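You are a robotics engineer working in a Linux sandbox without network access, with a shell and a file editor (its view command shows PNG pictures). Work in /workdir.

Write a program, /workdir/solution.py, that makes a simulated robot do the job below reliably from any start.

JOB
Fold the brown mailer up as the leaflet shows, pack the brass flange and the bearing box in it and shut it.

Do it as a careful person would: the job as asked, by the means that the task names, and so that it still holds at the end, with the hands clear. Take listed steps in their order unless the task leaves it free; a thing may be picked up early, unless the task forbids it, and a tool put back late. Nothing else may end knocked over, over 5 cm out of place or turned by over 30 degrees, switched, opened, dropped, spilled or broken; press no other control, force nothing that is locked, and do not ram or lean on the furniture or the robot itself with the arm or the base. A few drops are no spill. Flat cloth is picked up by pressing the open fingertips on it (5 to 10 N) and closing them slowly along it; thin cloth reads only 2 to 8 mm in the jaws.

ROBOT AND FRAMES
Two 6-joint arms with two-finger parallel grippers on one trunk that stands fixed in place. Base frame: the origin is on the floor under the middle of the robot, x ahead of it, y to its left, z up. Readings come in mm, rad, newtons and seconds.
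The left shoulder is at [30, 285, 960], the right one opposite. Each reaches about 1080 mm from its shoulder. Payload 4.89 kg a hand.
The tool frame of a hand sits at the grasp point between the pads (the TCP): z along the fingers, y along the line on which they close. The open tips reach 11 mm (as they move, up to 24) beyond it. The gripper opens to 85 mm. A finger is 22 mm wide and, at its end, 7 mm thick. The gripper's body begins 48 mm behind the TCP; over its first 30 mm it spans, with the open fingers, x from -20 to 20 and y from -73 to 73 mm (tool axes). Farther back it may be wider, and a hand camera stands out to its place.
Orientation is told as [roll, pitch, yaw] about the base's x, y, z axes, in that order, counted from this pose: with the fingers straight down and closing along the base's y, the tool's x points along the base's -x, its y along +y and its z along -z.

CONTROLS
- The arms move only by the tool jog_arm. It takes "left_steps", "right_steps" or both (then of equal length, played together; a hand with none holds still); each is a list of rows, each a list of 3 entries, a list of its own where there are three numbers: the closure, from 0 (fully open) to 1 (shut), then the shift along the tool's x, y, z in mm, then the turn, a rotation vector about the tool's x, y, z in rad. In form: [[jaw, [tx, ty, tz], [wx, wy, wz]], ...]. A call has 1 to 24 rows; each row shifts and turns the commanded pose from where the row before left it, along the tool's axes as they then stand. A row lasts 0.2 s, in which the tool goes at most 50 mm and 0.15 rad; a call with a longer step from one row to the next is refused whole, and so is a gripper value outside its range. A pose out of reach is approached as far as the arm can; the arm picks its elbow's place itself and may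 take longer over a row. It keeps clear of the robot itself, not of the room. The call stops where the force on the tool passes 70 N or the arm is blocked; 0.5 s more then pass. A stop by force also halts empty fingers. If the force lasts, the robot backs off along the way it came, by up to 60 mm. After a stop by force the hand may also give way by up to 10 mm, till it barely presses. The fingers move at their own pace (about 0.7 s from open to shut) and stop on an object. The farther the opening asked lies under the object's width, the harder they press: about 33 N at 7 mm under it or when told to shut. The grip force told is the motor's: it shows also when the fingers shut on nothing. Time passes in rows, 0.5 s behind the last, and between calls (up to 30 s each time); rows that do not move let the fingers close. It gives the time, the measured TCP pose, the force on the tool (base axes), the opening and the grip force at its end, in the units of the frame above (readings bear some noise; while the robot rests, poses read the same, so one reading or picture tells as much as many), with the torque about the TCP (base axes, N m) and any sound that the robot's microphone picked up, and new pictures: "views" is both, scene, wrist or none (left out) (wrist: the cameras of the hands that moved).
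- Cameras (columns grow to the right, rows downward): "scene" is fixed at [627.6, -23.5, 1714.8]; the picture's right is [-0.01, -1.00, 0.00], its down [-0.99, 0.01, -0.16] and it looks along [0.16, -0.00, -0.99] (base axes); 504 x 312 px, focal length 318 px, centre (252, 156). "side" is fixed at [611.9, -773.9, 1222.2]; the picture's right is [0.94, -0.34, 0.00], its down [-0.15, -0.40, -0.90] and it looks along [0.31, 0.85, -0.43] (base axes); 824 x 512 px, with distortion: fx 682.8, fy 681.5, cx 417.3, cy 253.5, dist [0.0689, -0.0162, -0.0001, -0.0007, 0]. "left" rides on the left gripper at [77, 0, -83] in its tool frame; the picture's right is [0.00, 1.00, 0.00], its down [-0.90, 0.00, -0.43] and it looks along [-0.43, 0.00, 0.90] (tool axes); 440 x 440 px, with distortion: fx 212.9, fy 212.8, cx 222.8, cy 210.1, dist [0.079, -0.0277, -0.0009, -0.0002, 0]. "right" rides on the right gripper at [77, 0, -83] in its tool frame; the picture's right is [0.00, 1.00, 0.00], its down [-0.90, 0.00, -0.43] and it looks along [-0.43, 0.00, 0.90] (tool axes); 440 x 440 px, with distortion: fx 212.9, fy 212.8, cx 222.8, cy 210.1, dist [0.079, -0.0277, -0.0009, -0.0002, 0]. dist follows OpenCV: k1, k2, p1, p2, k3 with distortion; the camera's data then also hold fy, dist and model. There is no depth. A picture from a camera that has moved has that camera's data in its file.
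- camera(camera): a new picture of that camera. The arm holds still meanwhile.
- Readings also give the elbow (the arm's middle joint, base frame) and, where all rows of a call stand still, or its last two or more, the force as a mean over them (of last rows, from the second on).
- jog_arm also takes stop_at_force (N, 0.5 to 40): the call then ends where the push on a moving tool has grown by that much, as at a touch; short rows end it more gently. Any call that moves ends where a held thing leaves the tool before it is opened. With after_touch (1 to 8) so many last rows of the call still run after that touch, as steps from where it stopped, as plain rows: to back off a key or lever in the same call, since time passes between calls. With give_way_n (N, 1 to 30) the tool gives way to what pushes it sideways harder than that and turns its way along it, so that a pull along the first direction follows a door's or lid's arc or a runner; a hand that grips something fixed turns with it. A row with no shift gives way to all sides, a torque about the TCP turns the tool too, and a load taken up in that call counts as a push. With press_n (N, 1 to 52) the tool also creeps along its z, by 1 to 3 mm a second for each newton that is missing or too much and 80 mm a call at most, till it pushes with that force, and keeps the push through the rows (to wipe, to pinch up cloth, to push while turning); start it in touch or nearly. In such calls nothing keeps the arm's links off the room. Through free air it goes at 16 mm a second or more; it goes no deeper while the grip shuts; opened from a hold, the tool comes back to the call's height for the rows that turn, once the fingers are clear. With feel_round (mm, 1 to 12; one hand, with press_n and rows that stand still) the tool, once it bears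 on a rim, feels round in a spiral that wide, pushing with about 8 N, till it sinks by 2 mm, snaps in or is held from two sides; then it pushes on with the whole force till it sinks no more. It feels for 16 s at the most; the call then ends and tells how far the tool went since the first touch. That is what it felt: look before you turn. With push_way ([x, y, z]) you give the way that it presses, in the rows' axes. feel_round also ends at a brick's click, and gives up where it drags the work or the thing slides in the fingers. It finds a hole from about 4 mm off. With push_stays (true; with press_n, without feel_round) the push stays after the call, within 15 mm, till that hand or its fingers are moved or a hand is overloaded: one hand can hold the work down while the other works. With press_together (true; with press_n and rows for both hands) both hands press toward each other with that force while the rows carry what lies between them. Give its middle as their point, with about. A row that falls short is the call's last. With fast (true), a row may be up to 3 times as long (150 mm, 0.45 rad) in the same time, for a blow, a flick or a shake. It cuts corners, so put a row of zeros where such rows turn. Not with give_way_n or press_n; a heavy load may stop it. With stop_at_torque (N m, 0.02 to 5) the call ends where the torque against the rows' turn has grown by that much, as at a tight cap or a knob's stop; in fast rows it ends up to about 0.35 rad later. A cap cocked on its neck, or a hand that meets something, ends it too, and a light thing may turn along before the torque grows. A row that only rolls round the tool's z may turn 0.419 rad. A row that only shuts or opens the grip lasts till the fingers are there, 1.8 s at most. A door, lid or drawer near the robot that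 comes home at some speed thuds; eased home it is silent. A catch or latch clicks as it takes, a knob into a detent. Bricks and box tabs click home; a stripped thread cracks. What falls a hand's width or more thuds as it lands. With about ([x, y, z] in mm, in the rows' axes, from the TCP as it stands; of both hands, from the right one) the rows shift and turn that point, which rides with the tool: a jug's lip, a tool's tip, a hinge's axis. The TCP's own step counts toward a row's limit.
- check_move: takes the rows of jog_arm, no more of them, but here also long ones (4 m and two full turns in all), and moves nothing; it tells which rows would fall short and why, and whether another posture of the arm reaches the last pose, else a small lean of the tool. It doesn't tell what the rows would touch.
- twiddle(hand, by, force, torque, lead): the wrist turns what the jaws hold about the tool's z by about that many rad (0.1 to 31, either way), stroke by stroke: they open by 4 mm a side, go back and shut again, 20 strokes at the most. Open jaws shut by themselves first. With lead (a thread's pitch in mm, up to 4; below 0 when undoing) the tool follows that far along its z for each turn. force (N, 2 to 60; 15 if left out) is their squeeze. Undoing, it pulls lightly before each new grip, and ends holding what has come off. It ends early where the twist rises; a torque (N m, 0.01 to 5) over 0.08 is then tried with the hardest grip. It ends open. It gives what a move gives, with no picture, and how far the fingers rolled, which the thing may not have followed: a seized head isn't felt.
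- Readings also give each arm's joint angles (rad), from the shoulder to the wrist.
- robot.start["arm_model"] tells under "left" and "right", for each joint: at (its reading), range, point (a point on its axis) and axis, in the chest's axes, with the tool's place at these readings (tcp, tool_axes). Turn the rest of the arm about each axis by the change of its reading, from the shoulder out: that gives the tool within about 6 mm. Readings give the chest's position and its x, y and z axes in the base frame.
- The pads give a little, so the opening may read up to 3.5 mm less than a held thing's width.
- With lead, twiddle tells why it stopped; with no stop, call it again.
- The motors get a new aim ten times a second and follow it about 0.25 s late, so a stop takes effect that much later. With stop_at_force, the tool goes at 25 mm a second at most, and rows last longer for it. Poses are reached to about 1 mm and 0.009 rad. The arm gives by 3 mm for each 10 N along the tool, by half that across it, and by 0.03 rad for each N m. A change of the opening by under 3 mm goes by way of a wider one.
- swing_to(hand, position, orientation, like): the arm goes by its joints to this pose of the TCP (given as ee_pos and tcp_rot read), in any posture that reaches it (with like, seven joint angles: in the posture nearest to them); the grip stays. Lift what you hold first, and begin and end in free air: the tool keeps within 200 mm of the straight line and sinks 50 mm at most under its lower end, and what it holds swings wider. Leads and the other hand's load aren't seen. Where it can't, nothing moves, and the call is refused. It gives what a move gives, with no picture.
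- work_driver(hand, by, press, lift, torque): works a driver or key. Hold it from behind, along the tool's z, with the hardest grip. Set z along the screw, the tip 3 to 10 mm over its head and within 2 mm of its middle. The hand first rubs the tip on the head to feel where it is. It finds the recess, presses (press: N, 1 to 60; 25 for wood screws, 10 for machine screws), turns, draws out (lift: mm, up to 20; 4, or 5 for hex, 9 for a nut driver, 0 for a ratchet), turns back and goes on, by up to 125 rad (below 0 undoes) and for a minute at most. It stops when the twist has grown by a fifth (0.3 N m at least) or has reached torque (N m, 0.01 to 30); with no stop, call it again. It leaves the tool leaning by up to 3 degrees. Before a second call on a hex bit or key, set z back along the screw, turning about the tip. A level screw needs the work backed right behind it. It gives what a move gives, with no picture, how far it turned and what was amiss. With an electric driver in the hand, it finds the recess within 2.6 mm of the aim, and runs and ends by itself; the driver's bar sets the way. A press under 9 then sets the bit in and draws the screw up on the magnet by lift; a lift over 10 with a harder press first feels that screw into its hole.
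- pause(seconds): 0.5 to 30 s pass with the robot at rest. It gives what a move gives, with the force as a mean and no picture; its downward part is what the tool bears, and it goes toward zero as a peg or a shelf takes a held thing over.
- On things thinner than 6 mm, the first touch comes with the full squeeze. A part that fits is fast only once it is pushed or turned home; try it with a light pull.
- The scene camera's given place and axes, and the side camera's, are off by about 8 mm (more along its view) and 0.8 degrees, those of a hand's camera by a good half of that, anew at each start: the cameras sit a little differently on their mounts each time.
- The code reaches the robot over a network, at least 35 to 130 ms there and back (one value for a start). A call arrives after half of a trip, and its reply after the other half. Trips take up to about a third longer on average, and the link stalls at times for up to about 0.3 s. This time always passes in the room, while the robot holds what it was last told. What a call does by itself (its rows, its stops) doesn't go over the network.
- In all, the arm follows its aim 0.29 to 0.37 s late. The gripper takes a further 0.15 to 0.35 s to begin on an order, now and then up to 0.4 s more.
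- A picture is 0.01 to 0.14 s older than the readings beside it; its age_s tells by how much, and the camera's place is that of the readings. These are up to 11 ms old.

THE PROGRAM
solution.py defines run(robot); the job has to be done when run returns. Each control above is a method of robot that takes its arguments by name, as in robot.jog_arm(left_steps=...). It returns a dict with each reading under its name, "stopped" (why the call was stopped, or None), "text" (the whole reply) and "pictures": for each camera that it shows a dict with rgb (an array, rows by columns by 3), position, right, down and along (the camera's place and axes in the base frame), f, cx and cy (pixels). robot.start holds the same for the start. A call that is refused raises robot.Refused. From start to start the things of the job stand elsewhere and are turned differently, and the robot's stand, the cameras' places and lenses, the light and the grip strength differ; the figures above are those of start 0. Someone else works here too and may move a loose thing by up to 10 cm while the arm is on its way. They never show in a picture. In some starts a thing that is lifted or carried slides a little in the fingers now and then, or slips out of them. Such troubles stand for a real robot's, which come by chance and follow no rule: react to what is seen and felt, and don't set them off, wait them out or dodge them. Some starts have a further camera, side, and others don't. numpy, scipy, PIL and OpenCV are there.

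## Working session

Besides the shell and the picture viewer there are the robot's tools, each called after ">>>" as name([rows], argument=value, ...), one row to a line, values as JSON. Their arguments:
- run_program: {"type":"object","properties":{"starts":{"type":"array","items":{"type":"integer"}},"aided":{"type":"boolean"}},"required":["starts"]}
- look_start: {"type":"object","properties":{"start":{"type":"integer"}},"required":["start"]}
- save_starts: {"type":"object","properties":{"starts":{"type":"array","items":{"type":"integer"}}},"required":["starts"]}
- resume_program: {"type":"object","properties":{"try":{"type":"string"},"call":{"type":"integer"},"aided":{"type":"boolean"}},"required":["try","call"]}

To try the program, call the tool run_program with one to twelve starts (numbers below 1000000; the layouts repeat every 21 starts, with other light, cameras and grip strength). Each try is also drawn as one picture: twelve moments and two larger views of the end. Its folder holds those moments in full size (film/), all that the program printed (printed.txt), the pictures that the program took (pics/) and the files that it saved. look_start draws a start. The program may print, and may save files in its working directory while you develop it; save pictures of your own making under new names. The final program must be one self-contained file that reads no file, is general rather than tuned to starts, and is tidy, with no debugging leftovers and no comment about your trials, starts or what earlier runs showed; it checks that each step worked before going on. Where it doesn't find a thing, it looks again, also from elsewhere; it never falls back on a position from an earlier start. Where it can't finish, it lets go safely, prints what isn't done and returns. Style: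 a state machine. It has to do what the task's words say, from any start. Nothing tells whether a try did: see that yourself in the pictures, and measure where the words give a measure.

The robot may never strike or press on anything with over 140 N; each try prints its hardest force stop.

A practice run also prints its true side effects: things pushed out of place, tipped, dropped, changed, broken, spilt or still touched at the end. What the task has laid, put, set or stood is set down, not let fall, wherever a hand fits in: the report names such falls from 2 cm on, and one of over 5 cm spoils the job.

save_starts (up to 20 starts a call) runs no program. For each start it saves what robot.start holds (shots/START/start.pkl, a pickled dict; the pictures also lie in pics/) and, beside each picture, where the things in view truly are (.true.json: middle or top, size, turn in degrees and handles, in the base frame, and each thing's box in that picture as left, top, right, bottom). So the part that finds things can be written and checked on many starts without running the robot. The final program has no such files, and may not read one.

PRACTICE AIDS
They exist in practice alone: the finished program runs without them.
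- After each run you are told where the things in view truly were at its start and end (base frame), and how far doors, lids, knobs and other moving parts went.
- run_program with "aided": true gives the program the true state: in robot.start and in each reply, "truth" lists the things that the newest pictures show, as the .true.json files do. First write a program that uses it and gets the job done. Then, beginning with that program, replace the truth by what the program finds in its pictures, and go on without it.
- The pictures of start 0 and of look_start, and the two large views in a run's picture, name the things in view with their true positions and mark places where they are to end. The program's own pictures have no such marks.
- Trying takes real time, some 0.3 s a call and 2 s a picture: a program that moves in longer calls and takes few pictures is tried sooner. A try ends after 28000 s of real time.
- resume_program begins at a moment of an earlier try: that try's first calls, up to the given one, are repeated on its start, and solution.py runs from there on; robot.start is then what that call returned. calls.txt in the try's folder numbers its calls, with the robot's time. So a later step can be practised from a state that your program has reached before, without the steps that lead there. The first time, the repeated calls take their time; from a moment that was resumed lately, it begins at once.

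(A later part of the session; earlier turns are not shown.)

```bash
                     for k in np.linspace(-0.5, 0.5, 7)], 1)
    on_table = (tips[..., 0] > edge + 20).all(1)
    left, right = (tips[on_table & in_reach(h, tips + 80 * UP, DRAG_LEAN[h], 30).all(1)] for h in HANDS)
    if not len(left) or not len(right):
        return 0, None
    between = left[:, None, [0, -1]] - right[None, :, [0, -1]]
    span = np.linalg.norm(between[:, :, 0], axis=-1)
    span[(between[..., 1] < np.maximum(130, 0.9 * np.abs(between[..., 0]))).any(-1)] = 0
    i, j = np.unravel_index(np.argmax(span), span.shape)
    return span[i, j], {'left': left[i], 'right': right[j]}


def drag_blank(arms, box, goal, edge):
    """One stroke of two fingertips pressed on the blank, toward the goal. Returns where the blank should then be."""
    spin, target = wrap(goal.yaw - box.yaw), goal.point(*MIDDLE)
    if abs(spin) > 12:
        target[0] = edge + 105
    shift = target - box.point(*MIDDLE)
    shift *= 90 / max(np.linalg.norm(shift), 90)
    spin = float(np.clip(spin, -46, 46))
    for share, least_span in ((1, 260), (0.6, 240), (0.3, 200), (0, 130)):
        span, path = plan_drag(box, shift, spin * share, edge)
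        if span >= least_span:
            break
    else:
        raise Trouble('the blank is out of reach')

    def both(points, **options):
        arms.move({h: [tip_pose(path[h][k] + height * UP, axes(DRAG_LEAN[h], (-1, 0, 0))) for k, height in points]
                   for h in HANDS}, **options)
    both([(0, 80), (0, 16)])
    both([(0, -3)], step=7)
    both([(k, -3) for k in range(1, 7)], step=20)
    both([(-1, 16), (-1, 80)])
    turned = box.changed(by=(0, 0, spin * share))
    return turned.changed(by=box.point(*MIDDLE) + shift - turned.point(*MIDDLE))


# ---------------------------------------------------------------- walls and ears
# A crease keeps about 0.6 of its bend, so each panel is bent well past upright and held there.

def raise_wall(arms, box, wall):
    """Folds up the front or back wall, whose near end lies beyond the table's edge."""
    end = -1 if box.Q[0, 0] > 0 else 1
    worker, holder = box.hand_at(0, wall, 0), box.hand_at(0, -wall, 0)
    z, cam = (-0.15 * end, -wall * sin(48), -cos(48)), (end, 0, 0)
    slant = (0, sin(50), -cos(50))
    if wall > 0:
        hold = hold_down(arms, holder, box, (-5 * end, -26), slant, cam, [(-5 * end, -110, 100), (-5 * end, -45, 30)])
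        length, x, lift_at, r = 216, 60 * end, 196, 46
    else:
        hold = hold_down(arms, holder, box, (-35 * end, 24), (0, sin(14), -cos(14)), (0, -1, 0),
                         [(230 * end, 150, 170), (230 * end, -20, 130), (-35 * end, -10, 90), (-35 * end, 18, 30)])
        length, x, lift_at, r = WALL_HEIGHT, 64 * end, 44, 44

    def arc(first, last, r, x):
        return [on_wall(box, wall, angle, x, r, z, cam) for angle in sweep(first, last)]
    beside, under = (box.pose((x, wall * (HINGE_Y + length + y), -36), z, cam) for y in (18, -15))
    arms.set_out(worker, raised(beside, 180))
    dive_under(arms, worker, beside, under)
    arms.go(worker, *arc(0, 88, lift_at, x), *arc(90, 90, r, x), step=20)
    first = 90
    if wall > 0:
        # The lid comes down where the holding finger is, so that finger moves to the far front ear half way.
        first = 45
        arms.go(worker, *arc(90, 128, r, x), *arc(128, first, r, x), *arc(first, first, r, -62 * end))
        x = -62 * end
        release(arms, holder, hold)
        hold = hold_down(arms, holder, box, (-104 * end, -94), slant, cam, [(-104 * end, -140, 70)])
    arms.go(worker, *arc(first, 163, r, x), rest=2)
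    arms.pause(6)
    back = arc(163, 75, r, x)
    arms.go(worker, *back, backed(back[-1], 30), raised(backed(back[-1], 130), 20), step=25)
    release(arms, holder, hold)
    arms.stand_by(worker, holder)


def fold_ears(arms, box, end):
    """Folds in the two ears at one end."""
    worker, holder = box.hand_at(end, 0, 0), box.hand_at(-end, 0, 0)
    hold = hold_floor(arms, box, end)
    z, cam = (-end * sin(55), 0, -cos(55)), (0, -1, 0)
    for wall in (1, -1):
        def at(angle):
            along, outward = vec(end * cos(angle), -wall * sin(angle), 0), vec(end * sin(angle), wall * cos(angle), 0)
            return touching(box, vec(end * EAR_X, wall * (HINGE_Y + 2), 22) + 31 * along, outward, z, cam)
        outside = shifted(at(-42), box.Q @ vec(end * 55, wall * 5, 8))
        if wall > 0:
            arms.set_out(worker, raised(backed(outside, 40), 110))
        arms.go(worker, backed(outside, 30), outside, at(-42), step=30)
        arms.go(worker, *[at(angle) for angle in sweep(-30, 146, 13)], rest=2)
        arms.pause(5)
        arms.go(worker, *[at(angle) for angle in sweep(146, 65, 17)], backed(at(65), 75), step=30)
    arms.go(worker, raised(arms.aim[worker], 100))
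    release(arms, holder, hold)
    arms.stand_by(worker, holder)


def true_up_walls(arms, box, end):
    """Pushes the front and back walls upright: leaning out, they lift the ears into the side wall's way."""
    worker = box.hand_at(end, 0, 0)
    for wall in (-1, 1):
        def at(angle):
            return on_wall(box, wall, angle, 70 * end, 36, (-end * sin(55), -0.35 * wall, -cos(55)), (0, -1, 0))
        if wall < 0:
            arms.set_out(worker, raised(backed(at(62), 120), 60))
        arms.go(worker, backed(at(62), 110), at(62), step=30)
        arms.go(worker, at(80), at(88), at(94), step=6, rest=2)
        arms.go(worker, at(65), step=10)
        arms.go(worker, backed(at(65), 110), step=30)


def fold_side(arms, box, end, true_up):
    """Raises the side wall at one end and rolls its inner half over, till its tabs are in their slots."""
    worker, holder = box.hand_at(end, 0, 0), box.hand_at(-end, 0, 0)
    hold = hold_floor(arms, box, end)
    z, cam = (-end * sin(48), 0.15, -cos(48)), (0, -1, 0)

    def at(angle, r, y=-37):
        along, outward = vec(end * cos(angle), 0, sin(angle)), vec(end * sin(angle), 0, -cos(angle))
        return touching(box, vec(end * SIDE_X, y, HINGE_Z) + r * along, outward, z, cam)

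    def astride(tilt, x, height, gap):
        """The open jaws over the wall, the outer fingertip at (x, height)."""
        inward = vec(-end * cos(tilt), 0, sin(tilt))
        return box.pose(vec(end * x, -3, height) + inward * gap / 2, (-end * sin(tilt), 0.08, -cos(tilt)), cam, gap)

    def on_top(height):
        return box.pose((end * EAR_X, 0, height), (0, 0.08, -1), cam)
    beside, under = (box.pose((end * x, -37, -36), z, cam) for x in (232, 197))
    if true_up:
        true_up_walls(arms, box, end)
        arms.go(worker, raised(beside, 130))
    else:
        arms.set_out(worker, raised(beside, 180))
    dive_under(arms, worker, beside, under)
    arms.go(worker, *[at(angle, 105 - angle / 6) for angle in range(0, 61, 10)], at(72, 88, -18), at(72, 78, -3), step=20)
    arms.grip(worker, 52)
    roll = (60, 104, 54), (60, 90, 52), (45, 90, 48), (30, 90, 42), (18, 90, 35), (8, 90, 28)
    arms.go(worker, *[astride(*point, 52) for point in roll], step=10, twist=0.08)
    for point in (6, 90, 22, 40), (3, 90, 14, 28), (0, 91, 11, 28):
        arms.go(worker, astride(*point), step=10, twist=0.08, rest=2)
    for x, height, gap in (81, 12, 18), (EAR_X, 14, 4), (EAR_X, 11, 9), (EAR_X, 9, 12):
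        arms.go(worker, astride(0, x + gap / 2, height, gap), step=10, twist=0.08, rest=4)
    arms.go(worker, astride(0, 98, 12, 26), rest=2)
    arms.go(worker, astride(0, 98, 80, 26), step=25)
    arms.go(worker, on_top(80), rest=2)
    arms.go(worker, on_top(67), on_top(51), step=5, rest=2)
    arms.go(worker, on_top(70), step=7)
    arms.go(worker, on_top(170))
    release(arms, holder, hold)
    arms.stand_by(worker, holder)


# ---------------------------------------------------------------- carrying the items

Grip = namedtuple('Grip', 'open shut width height pitches')
GRIPS = {BEARING_BOX: Grip(80, 45, 56, 6.5, (15, 22, 30)),        # by its sides
         FLANGE: Grip(50, 22, 32, 9.5, (4, 7, 10))}               # by its hub, the fingertips on the disc
CARRY = 36                                                        # height of the fingertips over the table


class Load:
    """One item in one hand. The jaws close along the X of the frames given, and the fingers lean toward their Y."""

    def __init__(self, arms, hand, item, place):
        self.arms, self.hand, self.item, self.grip = arms, hand, item, GRIPS[item]
        away = math.degrees(math.atan2(place.origin[1] - 420 * SIDE[hand], place.origin[0] - 60)) - 90
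        self.place = Frame(*place.origin[:2], away + (wrap(place.yaw - away, 90) if item is BEARING_BOX else 0))
        for pitch in self.grip.pitches:
            self.z = vec(0, sin(pitch), -cos(pitch))
            if in_reach(hand, self.place.point(0, 0, 60), self.place.Q @ self.z):
                return
        raise Trouble(f'the {item.name} is out of reach')

    def at(self, frame, x, y, height, gap=None):
        pose = frame.pose((x, y, height), self.z, (0, -1, 0), self.grip.width)
        return opened(pose, self.grip.shut if gap is None else gap)

    def check(self):
        if abs(self.arms.gap(self.hand) - self.grip.width) > 5:
            raise Trouble(f'the {self.item.name} is not in the jaws')

    def pick_up(self):
        def over(height):
            return self.at(self.place, 0, 0, height, self.grip.open)
        self.arms.go(self.hand, over(60), over(26), step=30)
        touched = self.arms.go(self.hand, over(self.grip.height - 5 * (self.item is FLANGE)), step=4, stop_at_force=5)
        if touched and self.arms.aim[self.hand].p[2] > over(self.grip.height + 3).p[2]:
            raise Trouble(f'a finger came down on the {self.item.name}')
        self.arms.go(self.hand, over(self.grip.height))
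        self.arms.grip(self.hand, self.grip.shut, 3)
        self.check()
        self.carry(self.at(self.place, 0, 0, CARRY), step=15)

    def carry(self, *poses, step=30):
        self.arms.go(self.hand, *poses, step=step, twist=0.1, loaded=True)
        self.check()

    def set_down(self, frame, x, y, floor):
        height = self.grip.height + floor
        self.carry(self.at(frame, x, y, height + 14), step=20)
        if not self.arms.go(self.hand, self.at(frame, x, y, height - 7), step=3, stop_at_force=4, loaded=True):
            raise Trouble(f'nothing bears the {self.item.name}')
        self.arms.grip(self.hand, self.grip.width + 7, 3)
        self.arms.go(self.hand, self.at(frame, x, y, 70, self.grip.width + 7), step=20)


def leave_box(arms, hand, box):
    """Draws a hand up out of the box, clear of the upright lid."""
    up = shifted(arms.aim[hand], box.Q @ vec(0, -35, 60))
    arms.go(hand, up, shifted(up, box.Q @ vec(-90 * SIDE[hand], -60, 60)), step=30)
    arms.stand_by(hand)


def push_along(arms, hand, box, item, place, goal_x):
    """Slides an item along the box's floor with the shut fingertip."""
    x, y, _ = place
    way = np.sign(goal_x - x)
    reach = 7 + item.width / 2

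    def at(x, height, y=min(y, 6)):
        return box.pose((x, y, height), (0, sin(15), -cos(15)), (0, -1, 0))
    first = float(np.clip(x - way * (reach + 9), -48, 48))
    arms.set_out(hand, at(-90 * SIDE[hand], 190, -95))
    arms.go(hand, at(first, 130, -35), at(first, 70), at(first, 34), step=30)
    if arms.go(hand, at(first, 9), step=5, stop_at_force=6):
        raise Trouble(f'there is no room beside the {item.name}')
    arms.go(hand, at(goal_x - way * reach, 9), step=5)
    arms.go(hand, at(goal_x - way * (reach + 6), 9), at(goal_x - way * (reach + 6), 70), step=20)
    leave_box(arms, hand, box)


# ---------------------------------------------------------------- the lid

class Lid:
    """The lid's plane at an angle from the box's Y: s runs from its crease to the tuck, n toward its inside."""

    def __init__(self, box, angle=None):
        wall = box.folds['wall', 1]
        self.angle = wall + box.folds['lid'] if angle is None else angle
        self.hinge = vec(0, HINGE_Y + WALL_HEIGHT * cos(wall), HINGE_Z + WALL_HEIGHT * sin(wall))
        self.s, self.n = vec(0, cos(self.angle), sin(self.angle)), vec(0, -sin(self.angle), cos(self.angle))

    def point(self, x, s, n=0.0):
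        return self.hinge + vec(x, 0, 0) + s * self.s + n * self.n


def fold_wings(arms, box):
    """Folds both wings at once, so that the forces on the lid cancel: turns them in a pinch, then squeezes them flat."""
    lid = Lid(box)
    ends = {box.hand_at(end, 0, 0): end for end in (-1, 1)}

    def both(make, *points, **options):
        arms.move({h: [make(end, *point) for point in points] for h, end in ends.items()}, **options)

    def pinch(end, fold, gap, back=0):
        out = vec(end * cos(fold), 0, 0) + sin(fold) * lid.n
        pose = box.pose(lid.point(end * WING_X, 56) + 20 * out, -cos(40) * lid.s - sin(40) * out, out)
        return opened(backed(pose, back), gap)

    def astride(end, x, gap, behind=4.5):
        tip = lid.point(end * x, 40 + 0.4 * x, gap / 2 - behind)
        return box.pose(tip, -cos(55) * lid.s - vec(end * sin(55), 0, 0), (end, 0, 0), gap)
    for hand, end in ends.items():
        arms.set_out(hand, pinch(end, box.folds['wing', end], 30, 110))
    arms.move({h: [pinch(end, box.folds['wing', end], 30)] for h, end in ends.items()}, step=25)
    arms.move({h: [opened(arms.aim[h], 0)] for h in HANDS}, rest=2)
    if not all(1.5 < arms.gap(h) < 6 for h in HANDS):
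        raise Trouble('a wing is not in the jaws')
    both(pinch, *[(fold, 0) for fold in sweep(max(box.folds['wing', end] for end in (-1, 1)), 92)], rest=2)
    both(pinch, (80, 0), (70, 0), (60, 0), (60, 24), rest=2)
    both(pinch, (60, 24, 80), step=25)
    both(astride, (165, 30))
    both(astride, (125, 30), (55, 30), step=12, rest=1)
    for point in (52, 22, 3), (52, 15, 3), (52, 10.5, 1.5), (52, 30):
        both(astride, point, rest=3)
    both(astride, (120, 30), (170, 30), step=15)
    arms.stand_by(*HANDS)


def brace_back_wall(arms, box):
    """Sets the left fingertip behind the back wall, so that the mailer cannot slide away. Returns its way."""
    z = (sin(58) * cos(22), -sin(58) * sin(22), -cos(58))
    stop, behind = (on_wall(box, 1, box.folds['wall', 1] - slack, -30, 50, z, (0, -1, 0)) for slack in (0, 11))
    way = [backed(behind, 130), behind, stop]
    arms.set_out('left', way[0])
    arms.go('left', behind, step=30)
    arms.go('left', stop, step=5)
    return way


def crease_lid(arms, box):
    """Pinches the tuck and bends its crease, then the lid's. A push along the lid keeps the mailer on the table."""
    def pinch(angle, fold, gap=0, back=0, push=0):
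        lid = Lid(box, angle)
        out = cos(fold) * lid.s + sin(fold) * lid.n
        return opened(backed(box.pose(lid.point(0, LID_LENGTH - push) + 14 * out, -out, (1, 0, 0)), back), gap)
    angle, fold = Lid(box).angle, box.folds['tuck']
    arms.go('right', raised(arms.aim['right'], 60))
    arms.set_out('right', pinch(angle, fold, 34, 56))
    arms.go('right', pinch(angle, fold, 34), step=20)
    arms.grip('right', 0)
    if not 1.5 < arms.gap('right') < 6:
        raise Trouble('the tuck is not in the jaws')
    arms.go('right', *[pinch(angle + (86 - angle) * k, fold + (96 - fold) * k, push=2.5) for k in np.linspace(0, 1, 14)], rest=2)
    arms.go('right', *[pinch(angle, 182 - angle, push=2) for angle in sweep(92, 128, 7)], rest=2)
    arms.go('right', *[pinch(angle, 53) for angle in (121, 114, 108)], pinch(108, 53, 24), rest=2)
    arms.go('right', pinch(108, 53, 24, 60), step=20)


def shut_lid(arms, box):
    """Takes lid and tuck between the open jaws, leads the tuck in behind the front wall and presses the lid home."""
    def on_lid(angle, below, gap, lean=None, clear=0):
        """The far fingertip on the lid, this far below the tuck's crease; the fingers lean so from the lid."""
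        lid = Lid(box, angle)
        lean = angle - 90 if lean is None else lean
        across = cos(lean) * lid.n + sin(lean) * lid.s
        tip = lid.point(0, LID_LENGTH - below, -CARD / 2 - clear) + across * gap / 2
        return box.pose(tip, sin(lean) * lid.n - cos(lean) * lid.s, (1, 0, 0), gap)

    def astride(angle, below, fold, along):
        """Also the near fingertip on the tuck, this far along it."""
        ds = below + along * cos(fold) + CARD / 2 * sin(fold)
        dn = along * sin(fold) + CARD / 2 * (1 - cos(fold))
        return on_lid(angle, below, math.hypot(ds, dn), math.degrees(math.atan2(ds, dn)))
    first = on_lid(100, 16, 78, clear=4)
    arms.go('right', raised(first, 70))
    arms.go('right', first, step=20)
    arms.go('right', *[on_lid(angle, 16, 78, 1.25 * (angle - 90)) for angle in sweep(104, 140)], step=15, rest=1)
    arms.go('right', on_lid(140, 16, 56, 62), step=4, rest=2)
    for point in (20, 60, 42), (22, 80, 39), (24, 96, 36), (26, 110, 32):
        arms.go('right', astride(140, *point), step=6, twist=0.06, rest=1)
        if np.linalg.norm(arms.force('right')) > 14:
            raise Trouble('the lid is caught in the jaws')
    down = [astride(*point)._replace(jaw=arms.aim['right'].jaw)
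            for point in ((146, 27, 110, 31.2), (151, 29, 110, 29.5), (158, 31, 108, 26))]
    arms.go('right', *down, step=5, twist=0.06, rest=1)
    if np.linalg.norm(arms.force('right')) > 14:
        raise Trouble('the tuck or a wing bears on a wall')
    arms.go('right', on_lid(159, 28, 44, 56), on_lid(160, 16, 50), step=8, twist=0.06, rest=2)
    arms.go('right', *[on_lid(angle, 16, 50) for angle in (165, 170, 176)], step=8)
    arms.go('right', on_lid(180, 16, 50), on_lid(184, 16, 50), step=3)
    arms.pause(5)
    arms.go('right', raised(arms.aim['right'], 15), step=3)
    arms.go('right', raised(arms.aim['right'], 100))
    arms.stand_by('right')
E
python3 - <<'E'
s=open('/workdir/dev/p1_core.py').read()
s=s.replace('''def backed(pose, mm):
    return pose._replace(p=pose.p - pose.R[:, 2] * mm)


def raised(pose, mm):
    return pose._replace(p=pose.p + UP * mm)
''','''def shifted(pose, by):
    return pose._replace(p=pose.p + by)


def backed(pose, mm):
    return shifted(pose, -mm * pose.R[:, 2])


def raised(pose, mm):
    return shifted(pose, mm * UP)
''')
open('/workdir/dev/p1_core.py','w').write(s)
E
cat > dev/p4_job.py <<'E'


# ---------------------------------------------------------------- the job

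BACK, FRONT = ('wall', 1), ('wall', -1)
ENDS = (1, -1)
TRIES = {'clear_table': 7, 'drag': 14, 'pack': 12, 'ears': 5, 'sides': 5}      # 3 for the other states


def side_folds(end):
    return {(part, end): 90.0 for part in ('outer', 'top', 'inner')}


class Job:
    """The state machine. Each state is a method that does a step, checks it and returns the next state's name."""

    def __init__(self, robot):
        self.arms = Arms(robot)
        self.eyes = Eyes(self.arms)
        self.box, self.views = None, []      # the mailer as last seen, and the pictures that showed it
        self.edge = None                     # base x of the table's front edge
        self.work = None                     # where the flat blank is to lie
        self.load = None                     # the item in a hand
        self.done = set()

    def run(self):
        state, visits = 'survey', Counter()
        while state:
            visits[state] += 1
            if visits[state] > TRIES.get(state, 3):
                print(f'Not finished: gave up at "{state}"; this step and those after it are not done.')
                return
            try:
                state = getattr(self, state)()
            except Trouble as trouble:
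                print(f'{state}: {trouble}')
                if not self.draw_back():
                    print(f'Not finished: the hands could not be drawn back at "{state}".')
                    return
        print('The mailer is folded, packed and shut.')

    def draw_back(self):
        """Sets down what is held, lets go of the card and takes both hands out the way they point."""
        arms = self.arms
        self.views = []
        try:
            for hand in sorted(HANDS, key=lambda h: arms.force(h)[2]):
                arms.aim[hand] = arms.measured(hand)._replace(jaw=arms.aim[hand].jaw)
                if np.linalg.norm(arms.aim[hand].p - standby(hand).p) < 20:
                    continue
                if self.load and self.load.hand == hand and arms.gap(hand) > self.load.grip.shut + 4:
                    arms.go(hand, raised(arms.aim[hand], TABLE + 20 - arms.aim[hand].p[2]), step=5, stop_at_force=5)
                if arms.gap(hand) > 1:
                    arms.grip(hand, arms.gap(hand) + 12)
                arms.go(hand, backed(arms.aim[hand], 90 if arms.aim[hand].p[2] < 950 else 0), step=15)
                arms.go(hand, raised(arms.aim[hand], max(0, 1000 - arms.aim[hand].p[2])), step=30)
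                arms.stand_by(hand)
        except Trouble:
            return False
        self.load = None
        return True

    # ------------------------------------------------------------ looking

    def look(self, expected=None, free=()):
        """Finds the mailer, as expected or else as it was, and measures the folds in free."""
        expected = expected or self.box
        flat = expected.folds[BACK] < 20
        for attempt in range(2):
            self.views = self.eyes.from_both_sides(expected.point(*(MIDDLE if flat else (0, 0, 50))))
            fits = [self.fit(shape, free) for shape in (expected, self.box)]
            box, support = fits[0] if fits[0][1] > fits[1][1] - 0.03 else fits[1]
            if support > 0.6:
                self.box = box
                if not flat:
                    self.arms.move({h: [standby(h)] for h in HANDS})
                return box
            expected = search_mailer(self.eyes.overhead(), expected, (200, 250), range(-60, 61, 5))
        raise Trouble('the mailer is not to be seen as it should be')

    def fit(self, shape, free):
        shape = search_mailer(self.views, shape, (130, 130), range(-32, 33, 4))
        shape, _ = fit_mailer(self.views, shape, reaches=(10, 6))
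        for name in free:
            shape = likeliest(self.views, [shape] + [shape.changed({name: fold}) for fold in range(-20, 131, 10)])
        return fit_mailer(self.views, shape, free)

    def seen(self, *free):
        """The mailer as the last step's check showed it; it is looked at anew if that step went wrong."""
        return self.box if self.views else self.look(free=free)

    def locate(self, item):
        """Where an item lies on the table: from above, else through the hand cameras."""
        table = (self.edge + 220, 50), (250, 600)
        place = find_item(self.eyes.overhead(), item, *table)
        for y in (-250, 250, 0):
            if place is None:
                hand = 'right' if y < 0 else 'left'
                self.arms.swing(hand, look_pose(vec(self.edge + 170, y, TABLE), (0.4, 0, -1), distance=400))
                place = find_item([self.eyes.take(hand)], item, *table)
                self.arms.stand_by(hand)
        if place is None:
            raise Trouble(f'the {item.name} is not to be seen')
        return place

    def take(self, item, place):
        """Has a close look at the item and picks it up."""
        hand = 'left' if place.origin[1] > self.box.origin[1] else 'right'
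        pose = opened(look_pose(place.origin, (0.4, 0, -1), distance=190), GRIPS[item].open)
        self.arms.set_out(hand, raised(pose, 70))
        self.arms.go(hand, pose)
        place = find_item([self.eyes.take(hand)], item, place.origin[:2], (140, 140))
        if place is None:
            raise Trouble(f'the {item.name} is no longer there')
        self.load = Load(self.arms, hand, item, place)
        self.load.pick_up()
        return self.load

    # ------------------------------------------------------------ states

    def survey(self):
        """Finds the blank and the table's edge, and calibrates the cameras on the blank."""
        self.arms.move({h: [opened(raised(self.arms.aim[h], 20), 0)] for h in HANDS})
        self.arms.stand_by(*HANDS)
        views = self.eyes.overhead()
        box, support = fit_mailer(views, search_mailer(views, Mailer(800, 50, 0), (300, 450), range(0, 360, 5)))
        close = self.eyes.from_both_sides(box.point(*MIDDLE) if support > 0.5 else vec(800, 50, TABLE),
                                          ((-65, 300), (65, 300), (0, 350)))
        box, _ = fit_mailer(close, search_mailer(close, box, (200, 200), range(0, 360, 5)))
        box, _ = fit_mailer(close, box, calibrate=True)
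        self.box, support = fit_mailer(close + views, box, calibrate=True, reaches=(16, 12, 8, 5, 3, 3))
        if support < 0.7:
            raise Trouble('the flat blank is not to be seen')
        self.edge = find_table_edge(views, 620, 170)
        self.views = self.eyes.from_both_sides(vec(self.edge + 110, 30, TABLE))
        self.edge = find_table_edge(self.views, self.edge, 15)
        self.bare_views = views + close + self.views
        yaw = 0 if abs(self.box.yaw) <= 90 else 180
        self.work = Frame(self.edge + 32, np.clip(self.box.point(*MIDDLE)[1], -20, 40) - MIDDLE[1] * cos(yaw), yaw)
        return 'clear_table'

    def leeway(self, points):
        """How far these points are outside what the blank and the hands will sweep over."""
        first, last = self.box.point(*MIDDLE), self.work.point(*MIDDLE)
        turning = vec(self.edge + 105, last[1], TABLE)
        track = np.concatenate([np.linspace(first, turning, 6), [last, vec(self.edge + 12, 0, TABLE)]])
        return np.linalg.norm(np.asarray(points)[..., None, :2] - track[:, :2], axis=-1).min(-1) - BLANK_RADIUS - 50

    def clear_table(self):
        """Sets an item aside if it lies where the blank will be turned."""
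        for item in (FLANGE, BEARING_BOX):
            place = self.locate(item)
            if self.leeway(place.origin) > 0:
                continue
            plan = Plan((self.edge + 180, 50), (200, 600), 5, 0)
            room = cv2.distanceTransform(find_bare_table(self.bare_views, plan), cv2.DIST_L2, 5) * plan.cell
            hand = 'left' if place.origin[1] > self.box.origin[1] else 'right'
            lack = (np.maximum(0, 15 - self.leeway(plan.points)) + np.maximum(0, 70 - room)
                    + np.maximum(0, self.edge + 80 - plan.points[..., 0]))
            cost = 10 * lack + np.linalg.norm(plan.points - place.origin, axis=-1)
            cost[(room < 40) | ~in_reach(hand, plan.points + 60 * UP, -UP, 15)] = np.inf
            if not np.isfinite(cost.min()):
                raise Trouble(f'there is no room to set the {item.name} aside')
            spot = plan.points.reshape(-1, 3)[np.argmin(cost)]
            if np.linalg.norm(spot - place.origin) < 12:
                continue
            load = self.take(item, place)
            spot = Frame(*spot[:2], load.place.yaw)
            load.carry(load.at(spot, 0, 0, CARRY))
            load.set_down(spot, 0, 0, 0)
            self.load, self.views = None, []
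            self.arms.stand_by(load.hand)
            return 'clear_table'
        self.views = []
        return 'drag'

    def drag(self):
        box = self.seen()
        off = box.origin - self.work.origin
        if abs(wrap(box.yaw - self.work.yaw)) < 2.5 and abs(off[0]) < 5 and abs(off[1]) < 30:
            self.arms.stand_by(*HANDS)
            return 'back_wall'
        self.look(drag_blank(self.arms, box, self.work, self.edge))
        return 'drag'

    def back_wall(self):
        box = self.seen(BACK, 'lid')
        raise_wall(self.arms, box, 1)
        if self.look(box.changed({BACK: 85}), (BACK, 'lid')).folds[BACK] < 72:
            raise Trouble('the back wall does not stand')
        return 'front_wall'

    def front_wall(self):
        box = self.seen(FRONT)
        raise_wall(self.arms, box, -1)
        if self.look(box.changed({FRONT: 85}), (FRONT, BACK)).folds[FRONT] < 72:
            raise Trouble('the front wall does not stand')
        return 'turn_round'

    def bring_to(self, x, y):
        """Brings the mailer to this place, with its front wall toward the robot. Returns True once it is there."""
        box = self.seen()
        if np.linalg.norm((box.origin[:2] - (x, y)) / (6, 20)) < 1 and abs(box.yaw + 90) < 3:
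            return True
        move_mailer(self.arms, box, Frame(x, y, -90))
        self.look(Mailer(x, y, -90, box.folds), (BACK,))
        return False

    def turn_round(self):
        return 'ears' if self.bring_to(self.edge + 12, 0) else 'turn_round'

    def ears(self):
        end = next(end for end in ENDS if ('ears', end) not in self.done)
        box = self.seen()
        fold_ears(self.arms, box, end)
        self.look(box.changed({('ear', wall, end): 80 for wall in (-1, 1)}), (BACK,))
        self.done.add(('ears', end))
        return 'sides' if end == ENDS[-1] else 'ears'

    def sides(self):
        end = next(end for end in ENDS if ('side', end) not in self.done)
        box, clicks = self.seen(), self.arms.clicks
        fold_side(self.arms, box, end, true_up=end == ENDS[0])
        box = self.look(box.changed(side_folds(end) | {BACK: 86, FRONT: 87}), (BACK, ('outer', end)))
        if self.arms.clicks == clicks or box.folds['outer', end] < 80:
            print('the side wall has not clicked home')
            return None
        self.done.add(('side', end))
        return 'move_in' if end == ENDS[-1] else 'sides'

    def move_in(self):
        return 'pack' if self.bring_to(self.edge + 64, -45) else 'move_in'

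    def pack(self):
        """The bearing box is set down near the middle and pushed to the left; the flange goes beside it."""
        box = self.seen()
        for item, drop_x, goal_x in (BEARING_BOX, -10, -35), (FLANGE, 27, 27):
            place = find_item(self.views, item, box.origin[:2], (60, 85), CARD)
            if place is None:
                self.put_in(item, drop_x)
            elif abs(box.local(place.origin)[0] - goal_x) > 7:
                push_along(self.arms, 'left', box, item, box.local(place.origin), goal_x)
            else:
                continue
            self.look(free=(BACK, 'lid'))
            return 'pack'
        return 'wings'

    def put_in(self, item, x):
        """Carries the item low over the table, round the lid's wing, and lifts it only over the side wall."""
        box = self.box
        load = self.take(item, self.locate(item))
        at_x, at_y, _ = box.local(load.place.origin)
        end, y = -SIDE[load.hand], 4 if item is BEARING_BOX else 1
        if at_y > 0:
            wide = end * max(end * at_x, 215)
            load.carry(load.at(box, wide, at_y, CARRY), load.at(box, end * 215, -8, CARRY))
        load.carry(load.at(box, end * 175, -8, CARRY), load.at(box, end * 150, -8, 86), load.at(box, x, -8, 86),
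                   load.at(box, x, y, 60))
        load.set_down(box, x, y, CARD)
        self.load = None
        leave_box(self.arms, load.hand, box)

    def wings(self):
        names = [('wing', end) for end in ENDS]
        box = self.seen(BACK, 'lid', *names)
        fold_wings(self.arms, box)
        box = self.look(box.changed(dict.fromkeys(names, 95)), (BACK, 'lid', *names))
        if min(box.folds[name] for name in names) < 75:
            raise Trouble('a wing does not stay folded')
        return 'lid'

    def lid(self):
        box = self.seen(BACK, 'lid', 'tuck')
        way = brace_back_wall(self.arms, box)
        crease_lid(self.arms, box)
        shut_lid(self.arms, box)
        self.arms.go('left', *way[::-1], step=20)
        self.arms.stand_by('left')
        box = self.look(box.changed({BACK: 90, 'lid': 90, 'tuck': 90}), ('lid', 'tuck'))
        if box.folds['lid'] < 80:
            raise Trouble('the lid does not stay shut')
        return None


def run(robot):
    Job(robot).run()
E
sed -i 's/^from collections import namedtuple/from collections import Counter, namedtuple/' dev/p1_core.py
cat > dev/hooks.py <<'E'


# ---- dev only
import pickle, traceback
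np.set_printoptions(suppress=True, precision=1, linewidth=200)
TR, LOG, LOUD = {}, [], []
def note(*a):
    LOG.append(' '.join(str(x) for x in a))
def _short(n):
    if isinstance(n, str): return n
    return n[0] + ''.join('+' if k > 0 else '-' for k in n[1:])
def _tname(n):
    if isinstance(n, str): return {'tuck': 'tuck flap'}.get(n, n)
    side = 'right' if n[-1] > 0 else 'left'
    if n[0] == 'wall': return 'back wall' if n[1] > 0 else 'front wall'
    if n[0] == 'ear': return f"{side} {'back' if n[1] > 0 else 'front'} ear"
    return side + {'wing': ' lid wing', 'outer': ' outer wall', 'top': ' wall top', 'inner': ' inner wall'}[n[0]]
_call = Arms.call
CALLS = [0]
def call(self, control, **k):
    why = _call(self, control, **k); CALLS[0] += 1
    for t in self.reply.get('truth', []) if control == 'camera' else []:
        TR[t['name'].replace('brown mailer', '').strip()] = t
    if why and 'as was asked' not in why: note('   STOP', CALLS[0], why[:90])
    for l in self.reply['text'].splitlines():
        if 'heard' in l or 'short' in l: note('   ', CALLS[0], l[:120])
    if control == 'pause': note('    pause', CALLS[0], *[self.force(h) for h in HANDS])
    if control == 'jog_arm':
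        for h in HANDS:
            if np.linalg.norm(self.force(h)) > 35: note('    FORCE', CALLS[0], h, self.force(h))
    return why
Arms.call = call
_look = Job.look
def look(self, expected=None, free=()):
    b = _look(self, expected, free)
    sup = fit_mailer(self.views, b, reaches=(3,))[1]
    o = f"  look c{CALLS[0]} t={self.arms.reply['clock']:.0f} {b.origin[:2] - (self.edge, 0)} {b.yaw:.1f} q={sup:.2f}"
    if '' in TR: o += f" err={b.origin[:2] - TR['']['centre'][:2]} {wrap(b.yaw - TR['']['yaw']):.1f}"
    o += ' ' + ' '.join(f"{_short(n)}={b.folds[n]:.0f}" + (f"/{TR[_tname(n)]['now']:.0f}" if _tname(n) in TR else '') for n in free)
    o += ' | ' + ' '.join(f"{_short(n)}={TR[_tname(n)]['now']:.0f}" for n in PANELS if n not in free and _tname(n) in TR and abs(TR[_tname(n)]['now'] - b.folds[n]) > 4)
    note(o)
    return b
Job.look = look
_find = find_item
def find_item(views, item, *a):
    p = _find(views, item, *a)
    note('  item', item.name[:7], views[0].name, None if p is None else p.origin[:2],
         f"err={p.origin[:2] - TR[item.name]['centre'][:2]} {wrap(p.yaw - TR[item.name]['yaw'], 90):.0f}" if p is not None and item.name in TR else '')
    return p
STOP_AT = None
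def _wrap(name):
    f = getattr(Job, name)
    def g(self):
        if name == STOP_AT: return None
        note(name, f'c{CALLS[0]}')
        pickle.dump(dict(state=name, box=self.box and (*self.box.origin[:2], self.box.yaw, self.box.folds), edge=self.edge, errors=self.eyes.errors, done=self.done,
                         work=self.work and (*self.work.origin[:2], self.work.yaw)), open(f'state_{CALLS[0]}.pkl', 'wb'))
        try: r = f(self)
        except Trouble as t:
            note('  TROUBLE', CALLS[0], t); raise
        if name == 'survey':
            note('  edge', self.edge, 'err', self.box.origin[:2] - TR['']['centre'][:2] if '' in TR else '', *self.eyes.errors.values())
        return r
    setattr(Job, name, g)
for _n in 'survey clear_table drag back_wall front_wall turn_round ears sides move_in pack wings lid'.split(): _wrap(_n)
def run(robot):
    try: Job(robot).run()
    except Exception:
        note(traceback.format_exc()); print(traceback.format_exc()[-600:])
    open('log.txt', 'w').write('\n'.join(LOG) + '\n')
E
cat > build.sh <<'E'
#!/bin/bash
# build.sh [final | extra python line]
cd /workdir
cat dev/p1_core.py dev/p2_vision.py dev/p3_steps.py dev/p4_job.py > solution.py
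[ "$1" = final ] && exit
cat dev/hooks.py >> solution.py; echo "$1" >> solution.py
python3 -c "import solution"
E
chmod +x build.sh; ./build.sh "STOP_AT='back_wall'"; python3 -m pyflakes solution.py 2>/dev/null | head; wc -l solution.py
```

```text
1318 solution.py
```

>>> run_program(starts=[8,9,15], aided=true)

```text
start 8: the program ran to its end; ended at 8 s after 6 calls; force stops 0; side effects: none; picture: runs/037_start8/film.png
truly, at the start (base frame, mm): brown mailer middle [761.0, -11.0, 741.0], turned -74.0 degrees; brass flange middle [670.0, -281.0, 748.0], turned 34.0 degrees; brown mailer inside top [765.0, -9.0, 743.0], turned -74.0 degrees; bearing box middle [901.0, 258.0, 749.0], turned 98.0 degrees; brown mailer left inner wall middle [710.0, 165.0, 741.0], turned to 0.0 degrees (shut 90.0, open 0.0); brown mailer left wall top middle [719.0, 134.0, 741.0], turned to 0.0 degrees (shut 90.0, open 0.0); brown mailer left outer wall middle [728.0, 103.0, 741.0], turned to -0.0 degrees (shut 90.0, open 0.0); brown mailer left front ear middle [652.0, 70.0, 741.0], turned to -0.0 degrees (shut 90.0, open 0.0); brown mailer left back ear middle [810.0, 117.0, 741.0], turned to 0.0 degrees (shut 90.0, open 0.0); brown mailer front wall middle [682.0, -34.0, 741.0], turned to 0.0 degrees (shut 90.0, open 0.0); brown mailer left lid wing middle [893.0, 131.0, 741.0], turned to 0.0 degrees (shut 90.0, open 0.0); brown mailer right front ear middle [713.0, -138.0, 741.0], turned to -0.0 degrees (shut 90.0, open 0.0); brown mailer back wall middle [842.0, 13.0, 741.0], turned to -0.0 degrees (shut 90.0, open 0.0); brown mailer right inner wall middle [813.0, -186.0, 741.0], turned to 0.0 degrees (shut 90.0, open 0.0); brown mailer right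 wall top middle [804.0, -155.0, 741.0], turned to 0.0 degrees (shut 90.0, open 0.0); brown mailer right outer wall middle [795.0, -124.0, 741.0], turned to -0.0 degrees (shut 90.0, open 0.0)
truly, at the end (base frame, mm): brown mailer middle [761.0, -11.0, 741.0], turned -74.0 degrees; brass flange middle [670.0, -281.0, 748.0], turned 34.0 degrees; brown mailer inside top [765.0, -9.0, 743.0], turned -74.0 degrees; bearing box middle [901.0, 258.0, 749.0], turned 98.0 degrees
truly, parts that move: brown mailer left inner wall turns from 90 (shut) to 0 (open) degrees: 0 at the start, 0 to 0 on the way, 0 at the end; brown mailer left wall top turns from 90 (shut) to 0 (open) degrees: 0 at the start, 0 to 0 on the way, 0 at the end; brown mailer left outer wall turns from 90 (shut) to 0 (open) degrees: -0 at the start, -0 to -0 on the way, -0 at the end; brown mailer left front ear turns from 90 (shut) to 0 (open) degrees: -0 at the start, -0 to -0 on the way, -0 at the end; brown mailer left back ear turns from 90 (shut) to 0 (open) degrees: 0 at the start, 0 to 0 on the way, 0 at the end; brown mailer front wall turns from 90 (shut) to 0 (open) degrees: 0 at the start, 0 to 0 on the way, 0 at the end; brown mailer left lid wing turns from 90 (shut) to 0 (open) degrees: 0 at the start, 0 to 0 on the way, 0 at the end; brown mailer right front ear turns from 90 (shut) to 0 (open) degrees: -0 at the start, -0 to -0 on the way, -0 at the end

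  File "solution.py", line 1087, in survey
    close = self.eyes.from_both_sides(box.point(*MIDDLE) if support > 0.5 else vec(800, 50, TABLE),
                                      ((-65, 300), (65, 300), (0, 350)))
  File "solution.py", line 517, in from_both_sides
    self.arms.swing(hand, look_pose(target, z, turn(z, roll) @ (-1, 0, 0), distance))
    ~~~~~~~~~~~~~~~^^^^^^^^^^^^^^^^^^^^^^^^^^^^^^^^^^^^^^^^^^^^^^^^^^^^^^^^^^^^^^^^^^
  File "solution.py", line 156, in swing
    like=self.reply[hand + '_joint angles'])
         ~~~~~~~~~~^^^^^^^^^^^^^^^^^^^^^^^^
KeyError: 'left_joint angles'

start 9: the program ran to its end; ended at 8 s after 6 calls; force stops 0; side effects: none; picture: runs/037_start9/film.png
truly, at the start (base frame, mm): brown mailer middle [796.0, 144.0, 741.0], turned -83.0 degrees; brass flange middle [908.0, -208.0, 748.0], turned -27.0 degrees; brown mailer inside top [800.0, 144.0, 743.0], turned -83.0 degrees; bearing box middle [903.0, 314.0, 749.0], turned -121.0 degrees; brown mailer left inner wall middle [773.0, 325.0, 741.0], turned to 0.0 degrees (shut 90.0, open 0.0); brown mailer left wall top middle [777.0, 293.0, 741.0], turned to 0.0 degrees (shut 90.0, open 0.0); brown mailer left front ear middle [701.0, 241.0, 741.0], turned to -0.0 degrees (shut 90.0, open 0.0); brown mailer left outer wall middle [781.0, 261.0, 741.0], turned to -0.0 degrees (shut 90.0, open 0.0); brown mailer right inner wall middle [820.0, -38.0, 741.0], turned to 0.0 degrees (shut 90.0, open 0.0); brown mailer left back ear middle [864.0, 262.0, 741.0], turned to 0.0 degrees (shut 90.0, open 0.0); brown mailer right front ear middle [729.0, 25.0, 741.0], turned to -0.0 degrees (shut 90.0, open 0.0); brown mailer right wall top middle [816.0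, -6.0, 741.0], turned to 0.0 degrees (shut 90.0, open 0.0); brown mailer front wall middle [714.0, 133.0, 741.0], turned to 0.0 degrees (shut 90.0, open 0.0); brown mailer right outer wall middle [812.0, 27.0, 741.0], turned to -0.0 degrees (shut 90.0, open 0.0); brown mailer left lid wing middle [948.0, 263.0, 741.0], turned to 0.0 degrees (shut 90.0, open 0.0); brown mailer back wall middle [879.0, 154.0, 741.0], turned to -0.0 degrees (shut 90.0, open 0.0)
truly, at the end (base frame, mm): brown mailer middle [796.0, 144.0, 741.0], turned -83.0 degrees; brass flange middle [908.0, -208.0, 748.0], turned -27.0 degrees; brown mailer inside top [800.0, 144.0, 743.0], turned -83.0 degrees; bearing box middle [903.0, 314.0, 749.0], turned -121.0 degrees
truly, parts that move: brown mailer left inner wall turns from 90 (shut) to 0 (open) degrees: 0 at the start, 0 to 0 on the way, 0 at the end; brown mailer left wall top turns from 90 (shut) to 0 (open) degrees: 0 at the start, 0 to 0 on the way, 0 at the end; brown mailer left front ear turns from 90 (shut) to 0 (open) degrees: -0 at the start, -0 to -0 on the way, -0 at the end; brown mailer left outer wall turns from 90 (shut) to 0 (open) degrees: -0 at the start, -0 to -0 on the way, -0 at the end; brown mailer right inner wall turns from 90 (shut) to 0 (open) degrees: 0 at the start, 0 to 0 on the way, 0 at the end; brown mailer left back ear turns from 90 (shut) to 0 (open) degrees: 0 at the start, 0 to 0 on the way, 0 at the end; brown mailer right front ear turns from 90 (shut) to 0 (open) degrees: -0 at the start, -0 to -0 on the way, -0 at the end; brown mailer right wall top turns from 90 (shut) to 0 (open) degrees: 0 at the start, 0 to 0 on the way, 0 at the end

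  File "solution.py", line 1087, in survey
    close = self.eyes.from_both_sides(box.point(*MIDDLE) if support > 0.5 else vec(800, 50, TABLE),
                                      ((-65, 300), (65, 300), (0, 350)))
  File "solution.py", line 517, in from_both_sides
    self.arms.swing(hand, look_pose(target, z, turn(z, roll) @ (-1, 0, 0), distance))
    ~~~~~~~~~~~~~~~^^^^^^^^^^^^^^^^^^^^^^^^^^^^^^^^^^^^^^^^^^^^^^^^^^^^^^^^^^^^^^^^^^
  File "solution.py", line 156, in swing
    like=self.reply[hand + '_joint angles'])
         ~~~~~~~~~~^^^^^^^^^^^^^^^^^^^^^^^^
KeyError: 'left_joint angles'

start 15: the program ran to its end; ended at 8 s after 6 calls; force stops 0; side effects: none; picture: runs/037_start15/film.png
truly, at the start (base frame, mm): brown mailer middle [822.0, -24.0, 741.0], turned 34.0 degrees; brass flange middle [965.0, -266.0, 748.0], turned -52.0 degrees; brown mailer inside top [820.0, -21.0, 743.0], turned 34.0 degrees; bearing box middle [941.0, 232.0, 749.0], turned 75.0 degrees; brown mailer left inner wall middle [669.0, -125.0, 741.0], turned to -0.0 degrees (shut 90.0, open 0.0); brown mailer left wall top middle [696.0, -108.0, 741.0], turned to -0.0 degrees (shut 90.0, open 0.0); brown mailer left front ear middle [777.0, -153.0, 741.0], turned to -0.0 degrees (shut 90.0, open 0.0); brown mailer left outer wall middle [724.0, -89.0, 741.0], turned to -0.0 degrees (shut 90.0, open 0.0); brown mailer left back ear middle [686.0, -16.0, 741.0], turned to 0.0 degrees (shut 90.0, open 0.0); brown mailer front wall middle [868.0, -93.0, 741.0], turned to 0.0 degrees (shut 90.0, open 0.0); brown mailer left lid wing middle [648.0, 60.0, 741.0], turned to 0.0 degrees (shut 90.0, open 0.0); brown mailer back wall middle [776.0, 46.0,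 741.0], turned to -0.0 degrees (shut 90.0, open 0.0)
truly, at the end (base frame, mm): brown mailer middle [822.0, -24.0, 741.0], turned 34.0 degrees; brass flange middle [965.0, -266.0, 748.0], turned -52.0 degrees; brown mailer inside top [820.0, -21.0, 743.0], turned 34.0 degrees; bearing box middle [941.0, 232.0, 749.0], turned 75.0 degrees
truly, parts that move: brown mailer left inner wall turns from 90 (shut) to 0 (open) degrees: -0 at the start, -0 to -0 on the way, -0 at the end; brown mailer left wall top turns from 90 (shut) to 0 (open) degrees: -0 at the start, -0 to -0 on the way, -0 at the end; brown mailer left front ear turns from 90 (shut) to 0 (open) degrees: -0 at the start, -0 to -0 on the way, -0 at the end; brown mailer left outer wall turns from 90 (shut) to 0 (open) degrees: -0 at the start, -0 to -0 on the way, -0 at the end; brown mailer left back ear turns from 90 (shut) to 0 (open) degrees: 0 at the start, 0 to 0 on the way, 0 at the end; brown mailer front wall turns from 90 (shut) to 0 (open) degrees: 0 at the start, 0 to 0 on the way, 0 at the end; brown mailer left lid wing turns from 90 (shut) to 0 (open) degrees: 0 at the start, 0 to 0 on the way, 0 at the end; brown mailer back wall turns from 90 (shut) to 0 (open) degrees: -0 at the start, -0 to -0 on the way, -0 at the end

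  File "solution.py", line 1087, in survey
    close = self.eyes.from_both_sides(box.point(*MIDDLE) if support > 0.5 else vec(800, 50, TABLE),
                                      ((-65, 300), (65, 300), (0, 350)))
  File "solution.py", line 517, in from_both_sides
    self.arms.swing(hand, look_pose(target, z, turn(z, roll) @ (-1, 0, 0), distance))
    ~~~~~~~~~~~~~~~^^^^^^^^^^^^^^^^^^^^^^^^^^^^^^^^^^^^^^^^^^^^^^^^^^^^^^^^^^^^^^^^^^
  File "solution.py", line 156, in swing
    like=self.reply[hand + '_joint angles'])
         ~~~~~~~~~~^^^^^^^^^^^^^^^^^^^^^^^^
KeyError: 'left_joint angles'
```

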